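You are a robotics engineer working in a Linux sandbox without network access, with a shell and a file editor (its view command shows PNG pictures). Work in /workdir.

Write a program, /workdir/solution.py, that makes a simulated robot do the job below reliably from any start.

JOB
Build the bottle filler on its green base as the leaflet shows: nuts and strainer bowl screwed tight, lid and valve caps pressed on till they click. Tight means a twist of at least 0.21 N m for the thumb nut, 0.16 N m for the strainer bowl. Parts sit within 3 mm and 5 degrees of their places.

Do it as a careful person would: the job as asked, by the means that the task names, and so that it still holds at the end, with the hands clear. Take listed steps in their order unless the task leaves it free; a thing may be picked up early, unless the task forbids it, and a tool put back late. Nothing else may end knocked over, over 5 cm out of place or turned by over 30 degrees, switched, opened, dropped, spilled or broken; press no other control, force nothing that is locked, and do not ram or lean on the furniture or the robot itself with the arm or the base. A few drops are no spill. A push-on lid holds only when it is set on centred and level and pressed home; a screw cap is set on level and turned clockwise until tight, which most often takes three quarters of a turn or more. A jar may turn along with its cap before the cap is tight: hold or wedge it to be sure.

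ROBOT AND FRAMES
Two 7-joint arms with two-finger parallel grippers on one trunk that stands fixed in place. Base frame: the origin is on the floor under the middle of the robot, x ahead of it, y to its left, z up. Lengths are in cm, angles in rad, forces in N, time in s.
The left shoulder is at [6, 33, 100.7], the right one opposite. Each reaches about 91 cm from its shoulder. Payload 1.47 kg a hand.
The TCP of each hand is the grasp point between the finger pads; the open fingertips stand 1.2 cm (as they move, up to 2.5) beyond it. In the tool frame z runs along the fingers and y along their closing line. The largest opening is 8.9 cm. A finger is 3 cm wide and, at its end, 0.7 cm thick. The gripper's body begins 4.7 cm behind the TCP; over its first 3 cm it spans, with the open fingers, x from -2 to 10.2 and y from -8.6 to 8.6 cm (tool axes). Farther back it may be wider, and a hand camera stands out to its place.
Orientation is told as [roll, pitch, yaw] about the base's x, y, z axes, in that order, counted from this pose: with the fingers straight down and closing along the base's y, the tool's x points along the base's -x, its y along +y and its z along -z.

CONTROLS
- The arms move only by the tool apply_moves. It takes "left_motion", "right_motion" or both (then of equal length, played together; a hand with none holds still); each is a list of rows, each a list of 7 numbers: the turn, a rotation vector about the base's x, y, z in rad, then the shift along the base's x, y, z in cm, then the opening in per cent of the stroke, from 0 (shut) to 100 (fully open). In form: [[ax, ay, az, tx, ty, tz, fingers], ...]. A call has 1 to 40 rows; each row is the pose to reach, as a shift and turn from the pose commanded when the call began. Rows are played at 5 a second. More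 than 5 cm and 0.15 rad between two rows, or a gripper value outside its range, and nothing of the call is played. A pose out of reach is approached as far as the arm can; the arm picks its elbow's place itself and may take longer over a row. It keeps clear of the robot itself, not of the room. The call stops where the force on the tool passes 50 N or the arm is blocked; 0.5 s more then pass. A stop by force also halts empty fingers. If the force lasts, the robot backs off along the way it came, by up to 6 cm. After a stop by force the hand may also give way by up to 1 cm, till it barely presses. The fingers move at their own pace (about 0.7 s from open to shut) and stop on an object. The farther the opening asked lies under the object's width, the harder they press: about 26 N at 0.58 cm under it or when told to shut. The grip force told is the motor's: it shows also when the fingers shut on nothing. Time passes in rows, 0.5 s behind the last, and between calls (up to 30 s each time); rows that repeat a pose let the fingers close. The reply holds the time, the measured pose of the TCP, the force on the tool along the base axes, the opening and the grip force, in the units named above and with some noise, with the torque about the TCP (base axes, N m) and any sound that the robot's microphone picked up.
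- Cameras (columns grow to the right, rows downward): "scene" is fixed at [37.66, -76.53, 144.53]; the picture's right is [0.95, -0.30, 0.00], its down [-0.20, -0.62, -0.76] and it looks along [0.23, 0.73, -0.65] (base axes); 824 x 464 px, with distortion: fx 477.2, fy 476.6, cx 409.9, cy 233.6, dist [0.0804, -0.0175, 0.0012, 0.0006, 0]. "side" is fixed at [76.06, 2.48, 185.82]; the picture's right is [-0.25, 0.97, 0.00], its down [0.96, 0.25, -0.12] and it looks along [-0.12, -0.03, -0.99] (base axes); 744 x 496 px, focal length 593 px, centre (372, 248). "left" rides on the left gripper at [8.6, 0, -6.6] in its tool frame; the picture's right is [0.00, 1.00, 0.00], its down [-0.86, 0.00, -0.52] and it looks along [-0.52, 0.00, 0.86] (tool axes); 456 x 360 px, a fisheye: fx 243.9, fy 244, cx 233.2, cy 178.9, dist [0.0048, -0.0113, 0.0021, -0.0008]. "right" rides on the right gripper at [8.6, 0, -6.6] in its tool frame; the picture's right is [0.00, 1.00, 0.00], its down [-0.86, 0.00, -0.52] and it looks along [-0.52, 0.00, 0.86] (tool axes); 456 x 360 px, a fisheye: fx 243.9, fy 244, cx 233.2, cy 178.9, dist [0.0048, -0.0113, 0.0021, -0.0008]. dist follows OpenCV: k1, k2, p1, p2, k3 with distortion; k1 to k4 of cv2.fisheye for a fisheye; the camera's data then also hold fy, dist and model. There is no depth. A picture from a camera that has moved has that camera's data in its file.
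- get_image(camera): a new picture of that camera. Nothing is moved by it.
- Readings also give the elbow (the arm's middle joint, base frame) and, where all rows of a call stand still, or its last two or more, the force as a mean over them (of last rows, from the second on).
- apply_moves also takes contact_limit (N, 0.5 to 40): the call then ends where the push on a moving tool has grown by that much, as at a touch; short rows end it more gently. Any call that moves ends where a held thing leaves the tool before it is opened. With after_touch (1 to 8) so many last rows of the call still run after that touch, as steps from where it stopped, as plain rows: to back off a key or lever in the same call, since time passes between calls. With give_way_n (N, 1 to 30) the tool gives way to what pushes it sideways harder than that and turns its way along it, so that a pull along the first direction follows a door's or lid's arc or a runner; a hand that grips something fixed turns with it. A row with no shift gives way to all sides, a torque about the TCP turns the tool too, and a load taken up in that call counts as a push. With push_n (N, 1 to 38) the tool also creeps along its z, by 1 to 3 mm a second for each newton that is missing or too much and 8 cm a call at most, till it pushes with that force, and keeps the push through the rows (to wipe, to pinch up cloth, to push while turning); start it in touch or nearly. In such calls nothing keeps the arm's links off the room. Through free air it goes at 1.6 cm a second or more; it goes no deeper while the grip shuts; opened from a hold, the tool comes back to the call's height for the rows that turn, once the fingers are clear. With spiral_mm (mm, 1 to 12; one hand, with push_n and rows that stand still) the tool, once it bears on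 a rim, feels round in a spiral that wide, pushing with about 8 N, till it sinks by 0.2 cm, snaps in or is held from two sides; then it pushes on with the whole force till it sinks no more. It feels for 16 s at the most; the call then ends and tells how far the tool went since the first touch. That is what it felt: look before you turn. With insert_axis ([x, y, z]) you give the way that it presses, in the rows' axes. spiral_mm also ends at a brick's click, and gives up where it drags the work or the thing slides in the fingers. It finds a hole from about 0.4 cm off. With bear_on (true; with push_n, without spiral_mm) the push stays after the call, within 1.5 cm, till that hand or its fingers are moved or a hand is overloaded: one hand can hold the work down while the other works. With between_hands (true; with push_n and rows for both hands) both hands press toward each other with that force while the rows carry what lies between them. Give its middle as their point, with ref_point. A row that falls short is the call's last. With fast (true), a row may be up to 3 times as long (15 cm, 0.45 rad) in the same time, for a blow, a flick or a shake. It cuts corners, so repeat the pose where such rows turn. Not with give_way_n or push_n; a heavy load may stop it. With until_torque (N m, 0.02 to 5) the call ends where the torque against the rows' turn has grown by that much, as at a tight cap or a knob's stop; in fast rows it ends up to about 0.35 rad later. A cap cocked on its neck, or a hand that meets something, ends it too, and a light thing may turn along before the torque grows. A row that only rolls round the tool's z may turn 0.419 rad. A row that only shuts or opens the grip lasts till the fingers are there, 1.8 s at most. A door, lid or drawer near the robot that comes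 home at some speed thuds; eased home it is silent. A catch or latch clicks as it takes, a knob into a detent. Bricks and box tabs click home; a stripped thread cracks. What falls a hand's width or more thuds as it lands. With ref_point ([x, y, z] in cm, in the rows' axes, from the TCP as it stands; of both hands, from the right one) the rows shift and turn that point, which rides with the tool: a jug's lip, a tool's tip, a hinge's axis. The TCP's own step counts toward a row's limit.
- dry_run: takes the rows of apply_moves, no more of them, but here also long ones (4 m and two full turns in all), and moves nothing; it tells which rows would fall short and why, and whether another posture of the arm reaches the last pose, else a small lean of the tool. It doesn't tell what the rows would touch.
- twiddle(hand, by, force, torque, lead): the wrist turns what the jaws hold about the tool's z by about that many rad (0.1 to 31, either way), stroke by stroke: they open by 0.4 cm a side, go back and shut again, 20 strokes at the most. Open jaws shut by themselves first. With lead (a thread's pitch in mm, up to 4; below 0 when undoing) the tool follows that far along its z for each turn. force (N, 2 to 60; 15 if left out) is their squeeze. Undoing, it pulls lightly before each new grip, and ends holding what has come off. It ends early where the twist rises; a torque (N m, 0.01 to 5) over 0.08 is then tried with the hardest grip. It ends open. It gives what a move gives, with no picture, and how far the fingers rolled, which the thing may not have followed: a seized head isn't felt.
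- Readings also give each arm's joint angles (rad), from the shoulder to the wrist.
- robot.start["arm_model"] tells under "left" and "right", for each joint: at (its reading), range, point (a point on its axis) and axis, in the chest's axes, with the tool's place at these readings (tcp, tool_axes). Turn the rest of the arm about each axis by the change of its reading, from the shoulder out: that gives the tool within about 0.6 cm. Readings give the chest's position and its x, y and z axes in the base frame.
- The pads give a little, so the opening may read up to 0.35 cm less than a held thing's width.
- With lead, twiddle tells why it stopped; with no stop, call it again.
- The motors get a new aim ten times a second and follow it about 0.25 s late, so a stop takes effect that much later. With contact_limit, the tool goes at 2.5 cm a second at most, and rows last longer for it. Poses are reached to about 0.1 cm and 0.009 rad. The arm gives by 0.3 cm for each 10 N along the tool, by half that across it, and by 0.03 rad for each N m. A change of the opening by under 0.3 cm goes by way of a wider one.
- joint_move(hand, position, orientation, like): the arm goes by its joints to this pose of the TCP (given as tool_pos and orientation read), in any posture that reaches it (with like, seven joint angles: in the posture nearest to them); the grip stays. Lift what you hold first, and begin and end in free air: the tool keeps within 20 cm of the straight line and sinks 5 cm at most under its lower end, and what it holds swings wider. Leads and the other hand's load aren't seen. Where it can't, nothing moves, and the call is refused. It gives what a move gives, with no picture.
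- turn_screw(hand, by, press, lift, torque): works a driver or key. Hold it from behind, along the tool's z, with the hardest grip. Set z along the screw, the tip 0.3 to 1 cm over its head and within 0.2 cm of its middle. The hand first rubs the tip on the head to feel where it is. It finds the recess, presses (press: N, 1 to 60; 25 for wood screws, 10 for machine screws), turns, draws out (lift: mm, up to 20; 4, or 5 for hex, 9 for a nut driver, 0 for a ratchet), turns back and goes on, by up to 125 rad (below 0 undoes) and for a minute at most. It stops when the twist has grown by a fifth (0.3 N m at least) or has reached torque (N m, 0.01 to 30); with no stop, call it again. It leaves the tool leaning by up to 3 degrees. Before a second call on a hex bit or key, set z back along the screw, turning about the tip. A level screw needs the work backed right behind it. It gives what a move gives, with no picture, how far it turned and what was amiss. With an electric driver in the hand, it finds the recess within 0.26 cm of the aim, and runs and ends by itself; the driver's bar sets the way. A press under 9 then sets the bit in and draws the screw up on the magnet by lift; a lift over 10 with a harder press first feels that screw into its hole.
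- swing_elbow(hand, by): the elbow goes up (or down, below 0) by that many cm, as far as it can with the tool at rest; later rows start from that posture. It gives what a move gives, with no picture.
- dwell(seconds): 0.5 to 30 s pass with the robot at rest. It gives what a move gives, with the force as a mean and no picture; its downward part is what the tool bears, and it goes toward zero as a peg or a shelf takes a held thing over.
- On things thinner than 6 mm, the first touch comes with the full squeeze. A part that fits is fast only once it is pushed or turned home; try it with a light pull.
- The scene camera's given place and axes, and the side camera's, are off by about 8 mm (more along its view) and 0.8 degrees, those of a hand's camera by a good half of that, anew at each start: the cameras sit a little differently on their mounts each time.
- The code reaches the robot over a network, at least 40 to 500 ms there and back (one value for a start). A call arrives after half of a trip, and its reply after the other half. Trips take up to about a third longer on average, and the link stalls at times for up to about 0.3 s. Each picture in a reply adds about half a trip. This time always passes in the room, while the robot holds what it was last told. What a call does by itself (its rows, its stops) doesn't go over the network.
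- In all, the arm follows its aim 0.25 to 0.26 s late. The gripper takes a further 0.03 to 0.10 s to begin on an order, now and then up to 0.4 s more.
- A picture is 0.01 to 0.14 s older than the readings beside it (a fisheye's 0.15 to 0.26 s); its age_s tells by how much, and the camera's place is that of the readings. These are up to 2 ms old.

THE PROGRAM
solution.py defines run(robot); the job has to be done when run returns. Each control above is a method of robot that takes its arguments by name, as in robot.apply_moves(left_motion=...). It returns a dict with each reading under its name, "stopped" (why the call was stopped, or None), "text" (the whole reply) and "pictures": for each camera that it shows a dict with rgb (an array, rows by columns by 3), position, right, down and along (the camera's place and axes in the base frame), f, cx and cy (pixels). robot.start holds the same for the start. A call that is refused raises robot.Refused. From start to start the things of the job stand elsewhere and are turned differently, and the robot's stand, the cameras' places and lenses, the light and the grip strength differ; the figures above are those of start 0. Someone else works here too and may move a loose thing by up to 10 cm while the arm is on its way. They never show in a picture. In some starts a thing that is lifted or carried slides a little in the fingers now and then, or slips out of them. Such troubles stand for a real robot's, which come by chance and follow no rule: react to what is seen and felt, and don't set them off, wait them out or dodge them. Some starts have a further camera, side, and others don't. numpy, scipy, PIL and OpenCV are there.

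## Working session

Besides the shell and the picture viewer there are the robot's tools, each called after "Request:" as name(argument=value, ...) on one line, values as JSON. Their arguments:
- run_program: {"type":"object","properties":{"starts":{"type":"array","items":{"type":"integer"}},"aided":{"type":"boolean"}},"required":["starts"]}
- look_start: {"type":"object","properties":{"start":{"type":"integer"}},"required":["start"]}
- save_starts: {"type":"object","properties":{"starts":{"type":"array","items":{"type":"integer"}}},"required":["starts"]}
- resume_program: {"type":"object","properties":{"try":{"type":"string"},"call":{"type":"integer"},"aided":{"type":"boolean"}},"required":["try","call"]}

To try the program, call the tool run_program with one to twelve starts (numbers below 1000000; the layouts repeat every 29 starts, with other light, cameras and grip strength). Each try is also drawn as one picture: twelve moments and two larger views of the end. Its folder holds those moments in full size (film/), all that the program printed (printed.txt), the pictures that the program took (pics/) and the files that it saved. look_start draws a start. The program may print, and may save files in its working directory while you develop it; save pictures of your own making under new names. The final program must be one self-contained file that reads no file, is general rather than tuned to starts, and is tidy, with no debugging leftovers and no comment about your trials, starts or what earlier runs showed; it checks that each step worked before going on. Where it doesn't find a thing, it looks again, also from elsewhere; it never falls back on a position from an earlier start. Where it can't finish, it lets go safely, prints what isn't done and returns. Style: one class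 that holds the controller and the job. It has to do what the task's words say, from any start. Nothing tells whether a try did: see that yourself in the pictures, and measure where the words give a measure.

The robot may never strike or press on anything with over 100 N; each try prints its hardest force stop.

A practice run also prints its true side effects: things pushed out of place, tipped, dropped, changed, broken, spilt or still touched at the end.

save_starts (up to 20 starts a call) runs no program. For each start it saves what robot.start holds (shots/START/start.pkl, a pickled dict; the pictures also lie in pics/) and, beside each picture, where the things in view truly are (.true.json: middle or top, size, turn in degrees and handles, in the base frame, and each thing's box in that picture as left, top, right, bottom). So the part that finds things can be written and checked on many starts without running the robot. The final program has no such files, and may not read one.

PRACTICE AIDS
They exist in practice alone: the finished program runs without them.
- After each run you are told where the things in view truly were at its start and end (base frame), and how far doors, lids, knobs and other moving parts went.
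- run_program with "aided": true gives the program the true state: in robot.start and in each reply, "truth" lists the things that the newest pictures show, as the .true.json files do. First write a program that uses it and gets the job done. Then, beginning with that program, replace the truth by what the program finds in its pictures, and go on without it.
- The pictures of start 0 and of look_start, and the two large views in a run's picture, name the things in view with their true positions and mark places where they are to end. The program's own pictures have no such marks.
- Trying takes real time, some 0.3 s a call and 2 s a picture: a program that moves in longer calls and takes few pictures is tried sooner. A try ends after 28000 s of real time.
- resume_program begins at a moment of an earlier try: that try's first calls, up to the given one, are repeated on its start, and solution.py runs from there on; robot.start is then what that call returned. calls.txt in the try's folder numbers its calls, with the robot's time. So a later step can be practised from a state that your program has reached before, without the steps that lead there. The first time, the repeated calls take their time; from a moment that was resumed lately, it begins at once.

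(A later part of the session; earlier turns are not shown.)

```bash
cd /workdir; ls; wc -l src/*; cat src/a_head.py
```

```text
b1.py
b2.py
b3.py
b4.py
b5.py
b6.py
ba.py
build.py
c1.py
dev.py
e1.py
geo.py
lib0.py
mont.py
pics
runs
shots
solution.py
src
start0
t1.py
t10.py
t2.py
t3.py
t4.py
t5.py
t6.py
t7.py
t8.py
t9.py
v
  284 src/a_head.py
  345 src/b_see.py
  190 src/c_move.py
  190 src/d_job.py
   54 src/z_dev.py
 1063 total
"""Builds the bottle filler on its green base, in the order of the leaflet.

The hand cameras are calibrated on the base. Parts are found by their colour and
measured by fitting their edges: on the bench, in the fingers and once in place.
Lengths are in cm; yaw, tilt and lean are in degrees.
"""
from functools import lru_cache
from types import SimpleNamespace as Record

import cv2
import numpy as np
from scipy.ndimage import gaussian_filter1d
from scipy.optimize import least_squares
from scipy.spatial.transform import Rotation

HANDS = ("left", "right")
UP = np.array([0.0, 0.0, 1.0])
FINGERS_DOWN = np.diag([-1.0, 1.0, -1.0])
STROKE = 8.9
SPREAD = 1.5
SHOULDERS = {"left": (6.0, 33.0, 0.0), "right": (6.0, -33.0, 0.0)}


def frame(position=(0, 0, 0), turn=(0, 0, 0)):
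    """A pose from a position and turns about x, y and z."""
    pose = np.eye(4)
    pose[:3, :3] = Rotation.from_euler("xyz", turn, degrees=True).as_matrix()
    pose[:3, 3] = position
    return pose


def tool_frame(position, yaw, tilt=0.0, roll=0.0):
    """A hand's pose. With a tilt above 0 the fingers point toward the camera's side."""
    pose = frame(position, (roll, tilt, yaw))
    pose[:3, :3] = pose[:3, :3] @ FINGERS_DOWN
    return pose


def tool_angles(pose):
    roll, tilt, yaw = Rotation.from_matrix(pose[:3, :3] @ FINGERS_DOWN).as_euler("xyz", degrees=True)
    return np.array([yaw % 360, tilt, roll])


def nudge(step):
    """A pose from a shift and a rotation vector."""
    pose = np.eye(4)
    pose[:3, :3] = Rotation.from_rotvec(np.array(step[3:6], float)).as_matrix()
    pose[:3, 3] = step[:3]
    return pose


def shifted(pose, by):
    pose = pose.copy()
    pose[:3, 3] += by
    return pose


def place(pose, points):
    points = np.asarray(points)
    return (points.reshape(-1, 3) @ pose[:3, :3].T + pose[:3, 3]).reshape(points.shape)


def inverse(pose):
    return np.linalg.inv(pose)


def yaw_of(pose):
    return np.degrees(np.arctan2(pose[1, 0], pose[0, 0]))


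def lean_of(pose):
    return np.degrees(np.arccos(np.clip(pose[2, 2], -1, 1)))


def box(hx, hy, z0, z1, x=0.0, y=0.0):
    """A solid: middle, half sizes and whether it is round."""
    return x, y, (z0 + z1) / 2, hx, hy, (z1 - z0) / 2, False


def drum(radius, z0, z1, x=0.0, y=0.0):
    return x, y, (z0 + z1) / 2, radius, radius, (z1 - z0) / 2, True


def line(start, end, spacing=0.4):
    """Points along an edge, each with the edge's direction."""
    start, end = np.array(start, float), np.array(end, float)
    length = np.linalg.norm(end - start)
    count = max(2, int(length / spacing))
    points = start + (end - start) * ((np.arange(count) + 1) / (count + 1))[:, None]
    return np.hstack([points, np.tile((end - start) / length, (count, 1))])


def ring(radius, z, x=0.0, y=0.0, spacing=0.22):
    angle = np.linspace(0, 2 * np.pi, max(8, int(2 * np.pi * radius / spacing)), endpoint=False)
    cos, sin, zero = np.cos(angle), np.sin(angle), 0 * angle
    return np.column_stack([x + radius * cos, y + radius * sin, z + zero, -sin, cos, zero])


def oblong(hx, hy, z, x=0.0, y=0.0, spacing=0.4):
    corners = [(x + a * hx, y + b * hy, z) for a, b in ((1, 1), (-1, 1), (-1, -1), (1, -1))]
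    return np.vstack([line(corners[i - 1], corners[i], spacing) for i in range(4)])


def outline(solid, z, grow=0.0, spacing=1.0):
    x, y, _, hx, hy, _, is_round = solid
    if is_round:
        return ring(hx + grow, z, x, y, spacing)[:, :3]
    corners = [(x + a * (hx + grow), y + b * (hy + grow), z) for a in (-1, 1) for b in (-1, 1)]
    return np.vstack([corners, oblong(hx + grow, hy + grow, z, x, y, spacing)[:, :3]])


def skin(solid, spacing=1.2, grow=0.0):
    """Points on a solid's surface."""
    x, y, z, _, _, hz, _ = solid
    hz = max(hz + grow, 0.0)
    levels = np.linspace(z - hz, z + hz, 2 + int(2 * hz / spacing))
    return np.vstack([outline(solid, level, grow, spacing) for level in levels] + [[x, y, z - hz], [x, y, z + hz]])


@lru_cache(maxsize=None)
def hull(solid):
    return np.vstack([outline(solid, solid[2] + side * solid[5], 0.1, 2.0) for side in (-1, 1)])


def distance(solids, points):
    """How far each point lies outside the nearest solid; below 0 inside."""
    offset = np.abs(points[..., None, :] - solids[:, :3])
    radius = solids[:, 3] * solids[:, 6]
    ex, ey = offset[..., 0] - solids[:, 3] + radius, offset[..., 1] - solids[:, 4] + radius
    flat = np.hypot(np.maximum(ex, 0), np.maximum(ey, 0)) + np.minimum(np.maximum(ex, ey), 0) - radius
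    high = offset[..., 2] - solids[:, 5]
    return (np.hypot(np.maximum(flat, 0), np.maximum(high, 0)) + np.minimum(np.maximum(flat, high), 0)).min(-1)


def hidden(solids, eye, points, grow):
    """Whether a solid lies between each point and the eye."""
    ray = (eye - points)[:, None] + 1e-9
    start = points[:, None] - solids[:, :3]
    half = solids[:, 3:6] + grow
    first, second = (-half - start) / ray, (half - start) / ray
    enter, leave = np.minimum(first, second).max(-1), np.maximum(first, second).min(-1)
    a = (ray[..., :2] ** 2).sum(-1)
    b = (ray[..., :2] * start[..., :2]).sum(-1)
    root = np.sqrt(np.maximum(b * b - a * ((start[..., :2] ** 2).sum(-1) - half[:, 0] ** 2), 0))
    is_round = solids[:, 6] > 0
    enter = np.where(is_round, np.maximum(enter, (-b - root) / a), enter)
    leave = np.where(is_round, np.minimum(leave, (-b + root) / a), leave)
    return ((leave > np.maximum(enter, 0)) & (enter < 1)).any(1)


def fingertip(opening):
    """How far the fingertips stand beyond the TCP: the fingers swing on links."""
    return np.sqrt(5.5 ** 2 - (opening / 2 - 0.9) ** 2) - 3.0


def hand_solids(opening):
    """The fingers, body and camera of a hand, in its tool frame."""
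    tip, inner = fingertip(opening), opening / 2
    solids = []
    for side in (-1, 1):
        solids += [box(1.55, 0.37, tip - 4.0, tip, y=side * (inner + 0.37)),
                   box(1.0, 0.35, tip - 4.0, tip - 1.1, y=side * (inner + 1.0)),
                   box(1.5, 0.95, tip - 7.0, tip - 4.0, y=side * (inner + 1.0)),
                   box(0.9, 0.8, tip - 7.0, tip - 4.6, y=side * (inner + 2.5)),
                   box(0.8, 0.8, tip - 8.0, tip - 5.8, y=side * (inner + 3.9))]
    return solids + [box(2.7, 5.2, -9.0, -4.7, x=0.3), box(3.6, 5.0, -15.0, -9.0), drum(4.4, -28.0, -15.0),
                     box(1.3, 2.0, -12.0, -8.3, x=-4.3), box(1.9, 1.7, -10.0, -6.3, x=9.3)]


@lru_cache(maxsize=None)
def hand_shape(opening):
    solids = hand_solids(opening)
    return np.array(solids, float), np.vstack([skin(solid, 0.6 if solid[4] < 0.5 else 2.0) for solid in solids])


def between(start, end, pace, turn=0.13):
    """Evenly spaced tool poses up to end. The yaw never passes 0, where the wrist has its stop."""
    angles = tool_angles(start), tool_angles(end)
    shift = end[:3, 3] - start[:3, 3]
    count = int(max(np.linalg.norm(shift) / pace, np.radians(np.abs(angles[1] - angles[0]).sum()) / turn)) + 1
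    return [tool_frame(start[:3, 3] + share * shift, *(angles[0] + share * (angles[1] - angles[0])))
            for share in np.arange(1, count + 1) / count]


def step_to(start, end):
    """The rotation vector and the shift, along the base's axes, from one pose to another."""
    return np.r_[Rotation.from_matrix(end[:3, :3] @ start[:3, :3].T).as_rotvec(), end[:3, 3] - start[:3, 3]]


def stepped(pose, step):
    return shifted(frame(pose[:3, 3]) @ nudge([0, 0, 0, *step[:3]]) @ frame(-pose[:3, 3]) @ pose, step[3:])


def grasp_frame(width, low, yaw, tilt):
    """A tool pose whose pads, shut to this width, span the z axis with their low corner at the given height."""
    pose, tip = tool_frame((0, 0, 0), yaw, tilt), fingertip(width)
    across, *corners = place(pose, [(-0.8 * np.clip(tilt / 30, -1, 1), 0, tip), (-1.5, 0, tip), (1.5, 0, tip)])
    return shifted(pose, (-across[0], -across[1], low - min(corner[2] for corner in corners)))


def kind(name, colour, solids, edges, walls=(), patch=None, turns=(0,), leans=(0,), grip=(None, None, None)):
    """A sort of thing, with its origin under its middle and its length along y.

    edges and walls (radius, from, to) are what a camera sees of it; patch is the solid that shows its
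    colour; turns are the yaws at which it looks the same (None: all) and leans those at which it can
    rest. grip is the width that the fingers span, the height on it that they have to stay above, and
    the height at which it is pinched once it has fallen over.
    """
    patch = patch or solids[0]
    spacing, slack = max(0.8, max(patch[3:6]) / 6), max(0.2, patch[3] / 12)
    points = np.vstack([skin(solid, 1.5 * spacing) for solid in solids])
    return Record(name=name, colour=colour, solids=np.array(solids, float), edges=np.vstack(edges), walls=walls,
                  skin=points, middle=(points.max(0) + points.min(0)) / 2, half=np.ptp(points, axis=0) / 2,
                  core=skin(patch, spacing, -slack), height=points[:, 2].max(), turns=turns, leans=leans,
                  halo=np.array([outline(patch, patch[2] + side * patch[5], slack + 0.5, spacing) for side in (-1, 1)]),
                  width=grip[0], hold_above=grip[1], pinch=grip[2])


def resting(sort, lean):
    """The pose of a thing that rests at this lean on the plane z = 0."""
    pose = frame(turn=(0, lean, 0))
    if sort is LEAFLET:
        return shifted(pose, 0.6 * UP)
    return shifted(pose, (-place(pose, sort.core)[:, 0].mean(), 0, -place(pose, sort.skin)[:, 2].min()))


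def new_thing(sort, pose, sunk=0.0):
    """sunk is how deep it stands in its holder; missed, that it wasn't where it was last seen."""
    return Record(kind=sort, pose=pose, sunk=sunk, missed=False, built=sort.width is None)


SOCKETS = {"left": 13.5, "right": -13.5}
STATIONS = (-9.0, -3.5, 2.0)
INLET = 7.6
PLATE = 1.0

BASE = kind("base", "green",
            [box(4.5, 17, 0, PLATE), box(3.4, 8.45, PLATE, 1.55, y=-3.5)]
            + [box(1.8, 1.8, PLATE, 4.2, y=y) for y in SOCKETS.values()],
            [oblong(4.47, 16.97, 0.88, spacing=0.6), oblong(0.83, 2.83, PLATE, -2.18, 8.4, 0.3),
             oblong(3.37, 8.46, 1.48, y=-3.5, spacing=0.8), oblong(3.04, 8.03, 1.41, y=-3.5, spacing=0.8)]
            + [oblong(half, half, z, y=y) for y in SOCKETS.values() for half, z in ((1.79, 4.07), (1.39, 4.17))]
            + [ring(0.33, PLATE, x, y) for x in (-3.51, 3.51) for y in (-16.09, 16.09)])
LEAFLET = kind("leaflet", "paper", [box(14.9, 20.8, -0.4, 0, x=14.9)], [oblong(14.9, 20.8, 0, x=14.9, spacing=0.8)],
               leans=(-60,))
RACK = kind("rack", "brown", [box(2.0, 7.4, 0, 7.0), box(2.0, 4.9, 0, 3.8, y=12.3)],
            [oblong(2.0, 7.4, 7.0), oblong(2.0, 4.9, 3.8, y=12.3)] + [ring(1.27, 8.3, y=y) for y in (-4.8, 0, 4.8)])
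PAN = kind("drip pan", "orange", [box(2.8, 7.8, 0, 1.8)],
           [oblong(2.8, 7.83, 1.65), oblong(2.52, 7.52, 1.7, spacing=0.6)], turns=(0, 180), grip=(5.6, 0.85, 1.3))
NEST = kind("bottle nest", "dark", [box(2.4, 7.4, 0, 2.8)],
            [oblong(2.39, 7.38, 2.72), oblong(2.39, 7.38, 0.03)]
            + [ring(1.7, 2.8, y=y, spacing=0.35) for y in (-5.5, 0, 5.5)], turns=(0, 180), grip=(4.8, 1.7, 2.2))
BOTTLE = kind("bottle", "pale", [drum(1.5, 0, 5.4), drum(1.15, 5.4, 6.6), drum(0.92, 6.6, 8.2)],
              [ring(1.44, 0.15), ring(1.49, 3.05), ring(1.5, 5.1), ring(0.9, 8.2)],
              walls=[(1.5, 0.4, 5.2), (0.92, 7.0, 8.1)], turns=None, leans=(0, 90), grip=(3.0, 3.0, 4.0))
COLUMN = kind("column", "white", [box(1.25, 1.25, 0, 13), drum(0.4, 13, 17)],
              [oblong(1.23, 1.23, 12.95, spacing=0.25), ring(0.36, 16.9)]
              + [line((x, y, 0), (x, y, 13), 0.6) for x in (-1.23, 1.23) for y in (-1.23, 1.23)],
              walls=[(0.4, 13.2, 16.8)], turns=(0, 90, 180, 270), leans=(0, 90), grip=(2.5, 10.6, 7.0))
MANIFOLD = kind("manifold", "white", [box(1.8, 15.5, 0, 2.55), drum(0.85, 2.55, 3.8, y=INLET)],
                [oblong(1.82, 15.52, 2.52, spacing=0.6), ring(0.56, 3.75, y=INLET), ring(0.85, 3.7, y=INLET)]
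                + [ring(0.55, 2.55, y=y) for y in SOCKETS.values()] + [ring(1.02, 2.55, y=y) for y in STATIONS],
                patch=box(1.8, 15.5, 2.3, 2.55), grip=(3.6, 0.35, 1.5))
NUT = kind("thumb nut", "dark", [drum(1.52, 0.5, 1.7), drum(1.15, 0, 0.5)],
           [ring(1.48, 1.58), ring(0.36, 1.66), ring(1.5, 0.55), ring(1.14, 0.02)],
           walls=[(1.52, 0.6, 1.5)], turns=None, leans=(0, 90, 180), grip=(3.05, 0.3, 1.1))
BOWL = kind("strainer bowl", "pale", [drum(2.6, 1.4, 5.9), drum(1.9, 0, 1.4)],
            [ring(2.6, 5.85), ring(2.38, 5.9), ring(2.52, 1.42), ring(1.9, 0.05)], walls=[(2.6, 1.8, 5.7)],
            turns=None, leans=(0, 90, 180), grip=(5.2, 2.4, 3.5))
STRAINER = kind("strainer", "orange", [drum(2.2, 0, 3.8)], [ring(2.17, 3.72), ring(1.87, 3.78), ring(2.2, 3.15)],
                walls=[(2.15, 0.4, 3.4)], patch=drum(2.2, 3.5, 3.8), turns=None, leans=(0, 90, 180),
                grip=(4.4, 2.7, 2.4))
LID = kind("lid", "blue", [drum(2.87, 0, 1.3), drum(0.6, 1.3, 3.6)],
           [ring(2.85, 1.22), ring(2.87, 0.03), ring(0.31, 3.6), ring(0.75, 1.3)],
           walls=[(2.87, 0.1, 1.1), (0.56, 1.6, 3.4)], turns=None, leans=(0, 135), grip=(5.74, 0.25, 0.65))
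SPOUT = kind("spout", "brass", [drum(1.3, 6.0, 7.4), drum(0.5, 7.4, 8.6), drum(0.9, 3.2, 6.0), drum(0.4, 0, 3.2)],
             [ring(1.26, 7.33), ring(0.47, 8.45), ring(1.3, 6.05)], walls=[(1.3, 6.1, 7.2), (0.5, 7.5, 8.4)],
             turns=None, leans=(0, 81.5), grip=(2.6, 6.25, 6.7))
CAP = kind("valve cap", "red", [drum(1.48, 0.6, 2.0), drum(1.1, 0, 0.6)],
           [ring(1.46, 1.8), ring(1.46, 0.65), ring(1.05, 0.02)], walls=[(1.47, 0.7, 1.7)],
           turns=None, leans=(0, 90, 180), grip=(2.95, 0.5, 1.3))

LOOSE = [(PAN, 1), (NEST, 1), (MANIFOLD, 1), (BOWL, 1), (LID, 1), (STRAINER, 1), (BOTTLE, 3), (NUT, 2), (CAP, 3)]
RACK_SLOTS = [(COLUMN, (0, y, 0.6), 3.2) for y in (9.8, 15.0)] + [(SPOUT, (0, y, 1.0), 6.0) for y in (-4.8, 0, 4.8)]
```

```bash
cd /workdir; cat src/b_see.py
```

```text
class BottleFiller:
    """Sees, moves the arms and does the job."""

    def __init__(self, robot):
        self.robot = robot
        self.reading = robot.start
        self.random = np.random.default_rng(0)
        self.bench = 74.0
        self.region = (48, 98, -58, 56)
        self.things = []
        self.base = None
        self.done = 0
        self.mount_error = {hand: np.eye(4) for hand in HANDS}
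        self.mount = {hand: inverse(self.measured(hand)) @ self.camera_pose(robot.start["pictures"][hand])
                      for hand in HANDS}
        self.aim = {hand: self.measured(hand) for hand in HANDS}
        self.samples = {hand: 1 for hand in HANDS}
        self.shoulder = {hand: np.add(robot.start["chest position"], SHOULDERS[hand]) for hand in HANDS}
        self.opening = {hand: STROKE for hand in HANDS}
        self.held = {hand: None for hand in HANDS}

    # ---------------------------------------------------------------- pictures

    def measured(self, hand):
        roll, tilt, yaw = np.degrees(self.reading[hand + "_orientation"])
        return tool_frame(self.reading[hand + "_tool_pos"], yaw, tilt, roll)

    @staticmethod
    def camera_pose(picture):
        axes = np.array([picture["right"], picture["down"], picture["along"]]).T
        return nudge([*picture["position"], *Rotation.from_matrix(axes).as_rotvec()])

    def look(self, hand):
        picture = self.robot.get_image(camera=hand)["pictures"][hand]
        return self.make_view(hand, picture, self.reading[hand + "_grip_width"])

    def make_view(self, hand, picture, opening):
        rgb = np.asarray(picture["rgb"], np.float32)
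        rows, columns = np.indices(rgb.shape[:2])
        lit = np.hypot(columns - picture["cx"], rows - picture["cy"]) < 0.95 * picture["f"]
        lit[:4] = lit[-4:] = lit[:, :4] = lit[:, -4:] = False
        told = self.camera_pose(picture)
        return Record(hand=hand, lens=picture, told=told, tool=told @ inverse(self.mount[hand]), lit=lit,
                      fingers=np.array(hand_solids(opening)[:11], float), colours=self.sort_colours(rgb),
                      tone=cv2.GaussianBlur(np.sqrt(rgb * 255), (0, 0), 0.6))

    @staticmethod
    def sort_colours(rgb):
        """Masks of the parts' colours, judged against the bench's wood so that the light doesn't matter."""
        rgb = cv2.GaussianBlur(rgb, (0, 0), 0.7) + 6
        r, g, b = rgb.transpose(2, 0, 1)
        wood = (r > 1.03 * g) & (r < 1.4 * g) & (g > 1.15 * b) & (g < 1.6 * b) & (r > 60)
        ratio = np.log(rgb / np.median(rgb[wood if wood.sum() > 500 else r > 0], axis=0))
        light, red, blue = ratio.mean(2), ratio[..., 0] - ratio[..., 1], ratio[..., 2] - ratio[..., 1]
        white = (light > 0.02) & (blue > 0.07) & (red > -0.2) & (red < -0.02)
        return {"red": (red > 0.4) & (blue > 0.0),
                "orange": (red > 0.24) & (blue < -0.02) & (red > -0.45 * blue),
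                "brass": (blue < -0.35) & (red < -0.45 * blue),
                "brown": (red > 0.08) & (red < 0.4) & (blue < -0.05) & (light < -0.1),
                "green": (red < -0.24) & (blue < 0.18),
                "blue": (red < -0.3) & (blue > 0.45),
                "pale": (red < -0.13) & (blue > 0.17) & (blue < 0.52) & (light > -0.6),
                "dark": (light < -0.33) & (np.abs(red + 0.08) < 0.14) & ((blue > 0.05) | (light < -1.1)),
                "white": white,
                "paper": cv2.morphologyEx(white.astype(np.uint8), cv2.MORPH_CLOSE, np.ones((15, 15))) > 0}

    def eye(self, view):
        return view.told @ self.mount_error[view.hand]

    def project(self, view, points, eye=None):
        x, y, z = np.moveaxis(place(inverse(self.eye(view) if eye is None else eye), points), -1, 0)
        across = np.sqrt(x * x + y * y) + 1e-9
        angle = np.arctan2(across, z)
        lens, square = view.lens, np.minimum(angle, 1.3) ** 2
        k1, k2, k3, k4 = lens["dist"]
        bent = angle * (1 + square * (k1 + square * (k2 + square * (k3 + square * k4)))) / across
        return np.stack([lens["f"] * x * bent + lens["cx"], lens["fy"] * y * bent + lens["cy"]], -1)

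    @staticmethod
    def pick_pixels(mask, pixels):
        pixels = np.rint(pixels).astype(int)
        return mask[np.clip(pixels[..., 1], 0, mask.shape[0] - 1), np.clip(pixels[..., 0], 0, mask.shape[1] - 1)]

    def in_sight(self, view, points, of=None):
        """Which points the camera sees past the fingers and past all things but the given one."""
        eye = self.eye(view)[:3, 3]
        seen = self.pick_pixels(view.lit, self.project(view, points))
        blocks = [(view.fingers, view.tool, 0.12)]
        blocks += [(thing.kind.solids, thing.pose, -0.05) for thing in self.things
                   if thing is not of and not thing.missed]
        for solids, pose, grow in blocks:
            back = inverse(pose)
            seen &= ~hidden(solids, place(back, eye), place(back, points), grow)
        return seen

    # ---------------------------------------------------------------- measuring by edges

    def visible_edges(self, view, thing, pose):
        """The thing's edges and outlines that this view shows, in the thing's frame."""
        eye = place(inverse(pose), self.eye(view)[:3, 3])
        edges, away = [thing.kind.edges], np.hypot(eye[0], eye[1])
        for radius, z0, z1 in thing.kind.walls:
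            for side in (-1, 1) if away > 1.5 * radius else ():
                angle = np.arctan2(eye[1], eye[0]) + side * np.arccos(radius / away)
                x, y = radius * np.cos(angle), radius * np.sin(angle)
                edges.append(line((x, y, z0), (x, y, z1), 0.25))
        edges = np.vstack(edges)
        shown = ~hidden(thing.kind.solids, eye, edges[:, :3], -0.16)
        return edges[shown & self.in_sight(view, place(pose, edges[:, :3]), thing)]

    def edge_profiles(self, view, edges, pose, reach):
        """The picture's contrast across each edge point, in half pixels out to reach on both sides."""
        pixels = self.project(view, place(pose, edges[:, :3]))
        along = self.project(view, place(pose, edges[:, :3] + 0.02 * edges[:, 3:])) - pixels
        along /= np.linalg.norm(along, axis=1, keepdims=True) + 1e-9
        across = along[:, ::-1] * (-1, 1)
        steps = np.arange(-2 * reach - 1, 2 * reach + 2) / 2
        tone = 0
        for side in (-1, 0, 1):
            at = ((pixels + side * along)[:, None] + across[:, None] * steps[:, None]).astype(np.float32)
            tone = tone + cv2.remap(view.tone, at[..., 0], at[..., 1], cv2.INTER_LINEAR) / 3
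        return pixels, across, np.linalg.norm(tone[:, 2:] - tone[:, :-2], axis=2)

    def match_edges(self, view, edges, pose, reach):
        """The nearest clear edge of the picture for each point: pixel, normal and whether there is one."""
        pixels, across, contrast = self.edge_profiles(view, edges, pose, reach)
        steps = np.arange(-2 * reach + 1, 2 * reach) / 2
        before, here, after = contrast[:, :-2], contrast[:, 1:-1], contrast[:, 2:]
        peaks = here * (here >= np.maximum(before, after)) * (here > 3) * np.exp(-1.4 * (steps / reach) ** 2)
        best = np.arange(len(edges)), peaks.argmax(1)
        bend = before[best] - 2 * here[best] + after[best] - 1e-9
        offset = steps[best[1]] + np.clip(0.25 * (before[best] - after[best]) / bend, -0.5, 0.5)
        return pixels + across * offset[:, None], across, peaks.max(1) > 0

    def fit(self, views, thing, doubt, axes=None, start=None):
        """Fits a thing's edges to pictures. doubt says how far it may have shifted and turned along
        the axes (the base's, at the thing's middle, unless given). Returns the pose and the share of
        its edge points that agree."""
        start = thing.pose if start is None else start
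        axes = frame(place(start, thing.kind.solids[0, :3])) if axes is None else axes
        free = np.diag(doubt)[np.flatnonzero(doubt)]
        local = inverse(axes) @ start

        def posed(amounts):
            return axes @ nudge(amounts @ free) @ local

        def gather(measure, reach):
            parts = [measure(view, edges, posed(amounts), reach) for view, edges in seen]
            return [np.concatenate(part) for part in zip(*parts)]

        def slopes():
            poses = [posed(amounts + step) for step in np.vstack([0 * amounts, 0.01 * np.eye(len(free))])]
            pixels = np.hstack([self.project(view, [place(pose, edges[:, :3]) for pose in poses])
                                for view, edges in seen])
            return ((pixels[1:] - pixels[0]) * across).sum(2).T / 0.01, pixels[0]

        amounts = np.zeros(len(free))
        for scale in (1.0, 0.4, 0.15):
            seen = [(view, self.visible_edges(view, thing, posed(amounts))) for view in views]
            seen = [(view, edges) for view, edges in seen if len(edges) >= 12]
            if not seen:
                return Record(pose=start, agree=0.0, count=0)
            _, across, contrast = gather(self.edge_profiles, 24)
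            slope, _ = slopes()
            blur = max(0.6, scale * np.median(np.linalg.norm(slope, axis=1)) / 5)
            contrast = gaussian_filter1d(contrast / (contrast + 15), 2 * blur, axis=1)
            trials = scale * self.random.normal(size=(300 * len(free), len(free)))
            trials[0] = 0
            steps = np.clip(np.rint(48 + 2 * trials @ slope.T).astype(int), 0, 96)
            score = contrast[np.arange(len(slope)), steps].mean(1) - 0.003 * ((amounts + trials) ** 2).sum(1)
            amounts = amounts + trials[score.argmax()]
        for reach in (3, 2, 2):
            found, across, good = gather(self.match_edges, reach)
            for _ in range(3):
                slope, pixels = slopes()
                miss = ((found - pixels) * across).sum(1)
                weight = good / (1 + (miss / 0.7) ** 2)
                normal = slope.T @ (slope * weight[:, None]) + np.eye(len(free))
                amounts = amounts + np.linalg.solve(normal, slope.T @ (weight * miss) - amounts)
        return Record(pose=posed(amounts), agree=np.mean(good & (np.abs(miss) < 1.1)), count=len(miss))

    def fit_standing(self, views, thing):
        """Fits a thing that keeps its height and its lean."""
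        size, turn = max(0.35, thing.kind.solids[0, 4] / 25), 0.03 * (thing.kind.turns is not None)
        if thing.kind.width and 10 < lean_of(thing.pose) < 170:
            size, turn = 0.5, 0.1
        doubt = np.array([size, size, 0, 0, 0, turn])
        return self.fit(views, thing, doubt, start=self.fit(views, thing, doubt).pose)

    def traced(self, view, thing, pose):
        """A copy of the thing with just the edges that this view shows of it near the pose, where it shows them."""
        edges = self.visible_edges(view, thing, pose)
        found, across, good = self.match_edges(view, edges, pose, 2)
        points, along = place(pose, edges[:, :3]), edges[:, 3:] @ pose[:3, :3].T
        sideways = np.cross(along, points - self.eye(view)[:3, 3])
        sideways /= np.linalg.norm(sideways, axis=1, keepdims=True)
        pixels = self.project(view, points)
        rate = ((self.project(view, points + 0.01 * sideways) - pixels) * across).sum(1) / 0.01
        points += sideways * (((found - pixels) * across).sum(1) / rate)[:, None]
        edges = np.hstack([place(inverse(thing.pose), points), along @ thing.pose[:3, :3]])[good]
        return new_thing(Record(**{**vars(thing.kind), "edges": edges, "walls": (), "traced": True}), thing.pose)

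    def colour_share(self, view, thing, pose):
        """How much of the thing's patch has its colour in this view; None if the view hardly shows it."""
        core = place(pose, thing.kind.core)
        shown = self.in_sight(view, core, thing)
        if shown.mean() < 0.5:
            return None
        return self.pick_pixels(view.colours[thing.kind.colour], self.project(view, core[shown])).mean()

    # ---------------------------------------------------------------- finding by colour

    def open_pixels(self, view):
        """The pixels that show neither the fingers nor a known thing."""
        covers = [(view.fingers, view.tool)]
        covers += [(thing.kind.solids, thing.pose) for thing in self.things if not thing.missed]
        mask = view.lit.astype(np.uint8)
        for solids, pose in covers:
            for solid in solids:
                pixels = self.project(view, place(pose, hull(tuple(solid))))
                if self.pick_pixels(view.lit, pixels).any():
                    cv2.fillConvexPoly(mask, cv2.convexHull(np.rint(pixels).astype(np.int32)), 0)
        return mask > 0

    def spots(self, views, sort, rest, yaws):
        """Poses on the bench where the views show a patch of this sort's colour and size, best first."""
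        step = max(0.3, sort.solids[0, 4] / 25)
        near, far, right, left = self.region
        near += 24 * (sort is LEAFLET)
        grid = np.mgrid[near:far:step, right:left:step, self.bench:self.bench + 0.5].reshape(3, -1).T
        core, halo = place(rest, sort.core), place(rest, sort.halo)
        middle = core[core[:, 2] < core[:, 2].min() + 9].mean(0)
        masks = [self.open_pixels(view) for view in views]
        masks = [(view, clear, view.colours[sort.colour] & clear) for view, clear in zip(views, masks)]
        votes = [self.pick_pixels(cv2.blur(colour.astype(np.float32), (15, 15)), self.project(view, grid + middle))
                 for view, _, colour in masks]
        grid = grid[np.argsort(-np.sum(votes, 0))[:min(4000, (np.max(votes, 0) > 0.25).sum())]]
        if not len(grid):
            return []

        def score(at, yaw, thin=1):
            turn = frame(turn=(0, 0, yaw))
            inner, outer = at[:, None] + place(turn, core[::thin]), at[:, None, None] + place(turn, halo[:, ::thin])
            hits = total = most = 0
            for view, clear, colour in masks:
                inside, around = self.project(view, inner), self.project(view, outer)
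                shown = self.pick_pixels(clear, inside).mean(1)
                weight = shown / np.linalg.norm(at - self.eye(view)[:3, 3], axis=1) ** 4
                spill = self.pick_pixels(colour, around).all(1).mean(1)
                hits = hits + weight * (self.pick_pixels(colour, inside).mean(1) - spill)
                total, most = total + weight * shown, np.maximum(most, shown)
            return hits / (total + 1e-12) * np.minimum(1, most / (0.4 if sort is LEAFLET else 0.7))

        rough = np.array([score(grid, yaw, len(core) // 12 | 1) for yaw in yaws[::2]])
        turns, rough = np.array(yaws[::2])[rough.argmax(0)], rough.max(0)
        found = []
        while rough.max() > 0.4 and len(found) < 6:
            best = rough.argmax()
            close = np.linalg.norm(grid - grid[best], axis=1) < max(1.6 * sort.solids[0, 3], 0.5 * sort.solids[0, 4])
            at = grid[close][np.argsort(-rough[close])[:80]]
            tried = [yaw for yaw in yaws if abs(yaw - turns[best]) < 7]
            fine = np.array([score(at, yaw) for yaw in tried])
            row = fine.max(1).argmax()
            found.append((fine.max(), frame(at[fine[row] > fine.max() - 0.02].mean(0), (0, 0, tried[row]))))
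            rough[close] = 0
        return sorted(found, key=lambda spot: -spot[0])

    def candidates(self, views, sort, lean, count):
        """The likeliest poses of such things resting at this lean, each with a score from colour and edges."""
        rest = resting(sort, lean)
        if sort.turns is None:
            yaws = (0,) if lean % 180 == 0 else np.arange(0, 360 if lean > 90 else 180, 6)
        else:
            yaws = np.arange(-33, 34, 3) if sort.width is None else np.arange(-90, 90, 3)
        found = []
        for score, spot in self.spots(views, sort, rest, yaws)[:count]:
            if score < 0.45:
                break
            nearest = sorted(views, key=lambda view: np.linalg.norm(self.eye(view)[:2, 3] - spot[:2, 3]))[:3]
            for turn in (0, 180) if sort is MANIFOLD or 0 < lean <= 90 else (0,):
                result = self.fit_standing(nearest, new_thing(sort, spot @ frame(turn=(0, 0, turn)) @ rest))
                self.note("candidate", sort.name, score, result)
                if result.agree > 0.4 and score + result.agree > 1.1:
                    found.append((score + 2 * result.agree + 0.1 * (lean == 0), result.pose))
        return found

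    def find(self, views, sort, count, fallen=False):
        """Adds things of this sort from the views until count of them are known. Says whether they are."""
        def wanted():
            return count - sum(not thing.missed for thing in self.all_of(sort))

        leans = () if wanted() <= 0 else sort.leans if fallen else sort.leans[:1]
        found = sum((self.candidates(views, sort, lean, wanted() + 1) for lean in leans), [])
        for _, pose in sorted(found, key=lambda candidate: -candidate[0]):
            inside = place(pose, np.vstack([sort.core, sort.solids[:, :3]]))
            if wanted() > 0 and all(distance(other.kind.solids, place(inverse(other.pose), inside)).min() > -0.3
                                    for other in self.things if not other.missed):
                self.adopt(new_thing(sort, pose))
        return wanted() <= 0

    def all_of(self, sort, built=None):
        return [thing for thing in self.things if thing.kind is sort and built in (None, thing.built)]

    def adopt(self, found):
        """A find takes the place of the nearest thing of its sort that was missed, or is a new thing."""
        missed = [thing for thing in self.things if thing.kind is found.kind and thing.missed]
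        if missed:
            thing = min(missed, key=lambda thing: np.linalg.norm(thing.pose[:3, 3] - found.pose[:3, 3]))
            thing.pose, thing.missed, thing.sunk, thing.built = found.pose, False, 0.0, False
        else:
            self.things.append(found)

    # ---------------------------------------------------------------- calibration

    def calibrate(self, views):
        """Finds the base's pose and how each camera really sits on its hand."""
        base, matches = self.base, []
        for view in views:
            result = self.fit([view], base, np.array([0.7, 0.7, 0.7, 0, 0, 0.01]))
            result = self.fit([view], base, np.array([0.2, 0.2, 0.3, 0.01, 0.01, 0.01]), start=result.pose)
            self.note('view', view.hand, result)
            if result.agree > 0.5:
                edges = self.visible_edges(view, base, result.pose)
                matches.append((view, edges, *self.match_edges(view, edges, result.pose, 2)))

        def misses(values):
            pose = frame(values[:3], (0, 0, values[3]))
            errors = dict(zip(HANDS, (nudge(values[4:10]), nudge(values[10:]))))
            parts = [values[4:] / np.tile([1.0, 1.0, 1.0, 0.02, 0.02, 0.02], 2)]
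            for view, edges, found, across, good in matches:
                pixels = self.project(view, place(pose, edges[:, :3]), view.told @ errors[view.hand])
                parts.append(((pixels - found) * across).sum(1)[good])
            return np.concatenate(parts)

        values = np.array([*base.pose[:3, 3], yaw_of(base.pose)] + [0.0] * 12)
        for scale in (3.0, 0.6, 0.5):
            values = least_squares(misses, values, loss="cauchy", f_scale=scale, x_scale="jac").x
            base.pose = frame(values[:3], (0, 0, values[3]))
            self.mount_error = dict(zip(HANDS, (nudge(values[4:10]), nudge(values[10:]))))
            matches = [(view, edges, *self.match_edges(view, edges, base.pose, 2)) for view, edges, *_ in matches]
        self.bench = values[2]
        self.note('calibration', values, np.median(np.abs(misses(values))))
        return all(sum(match[0].hand == hand for match in matches) >= 3 for hand in HANDS)
```

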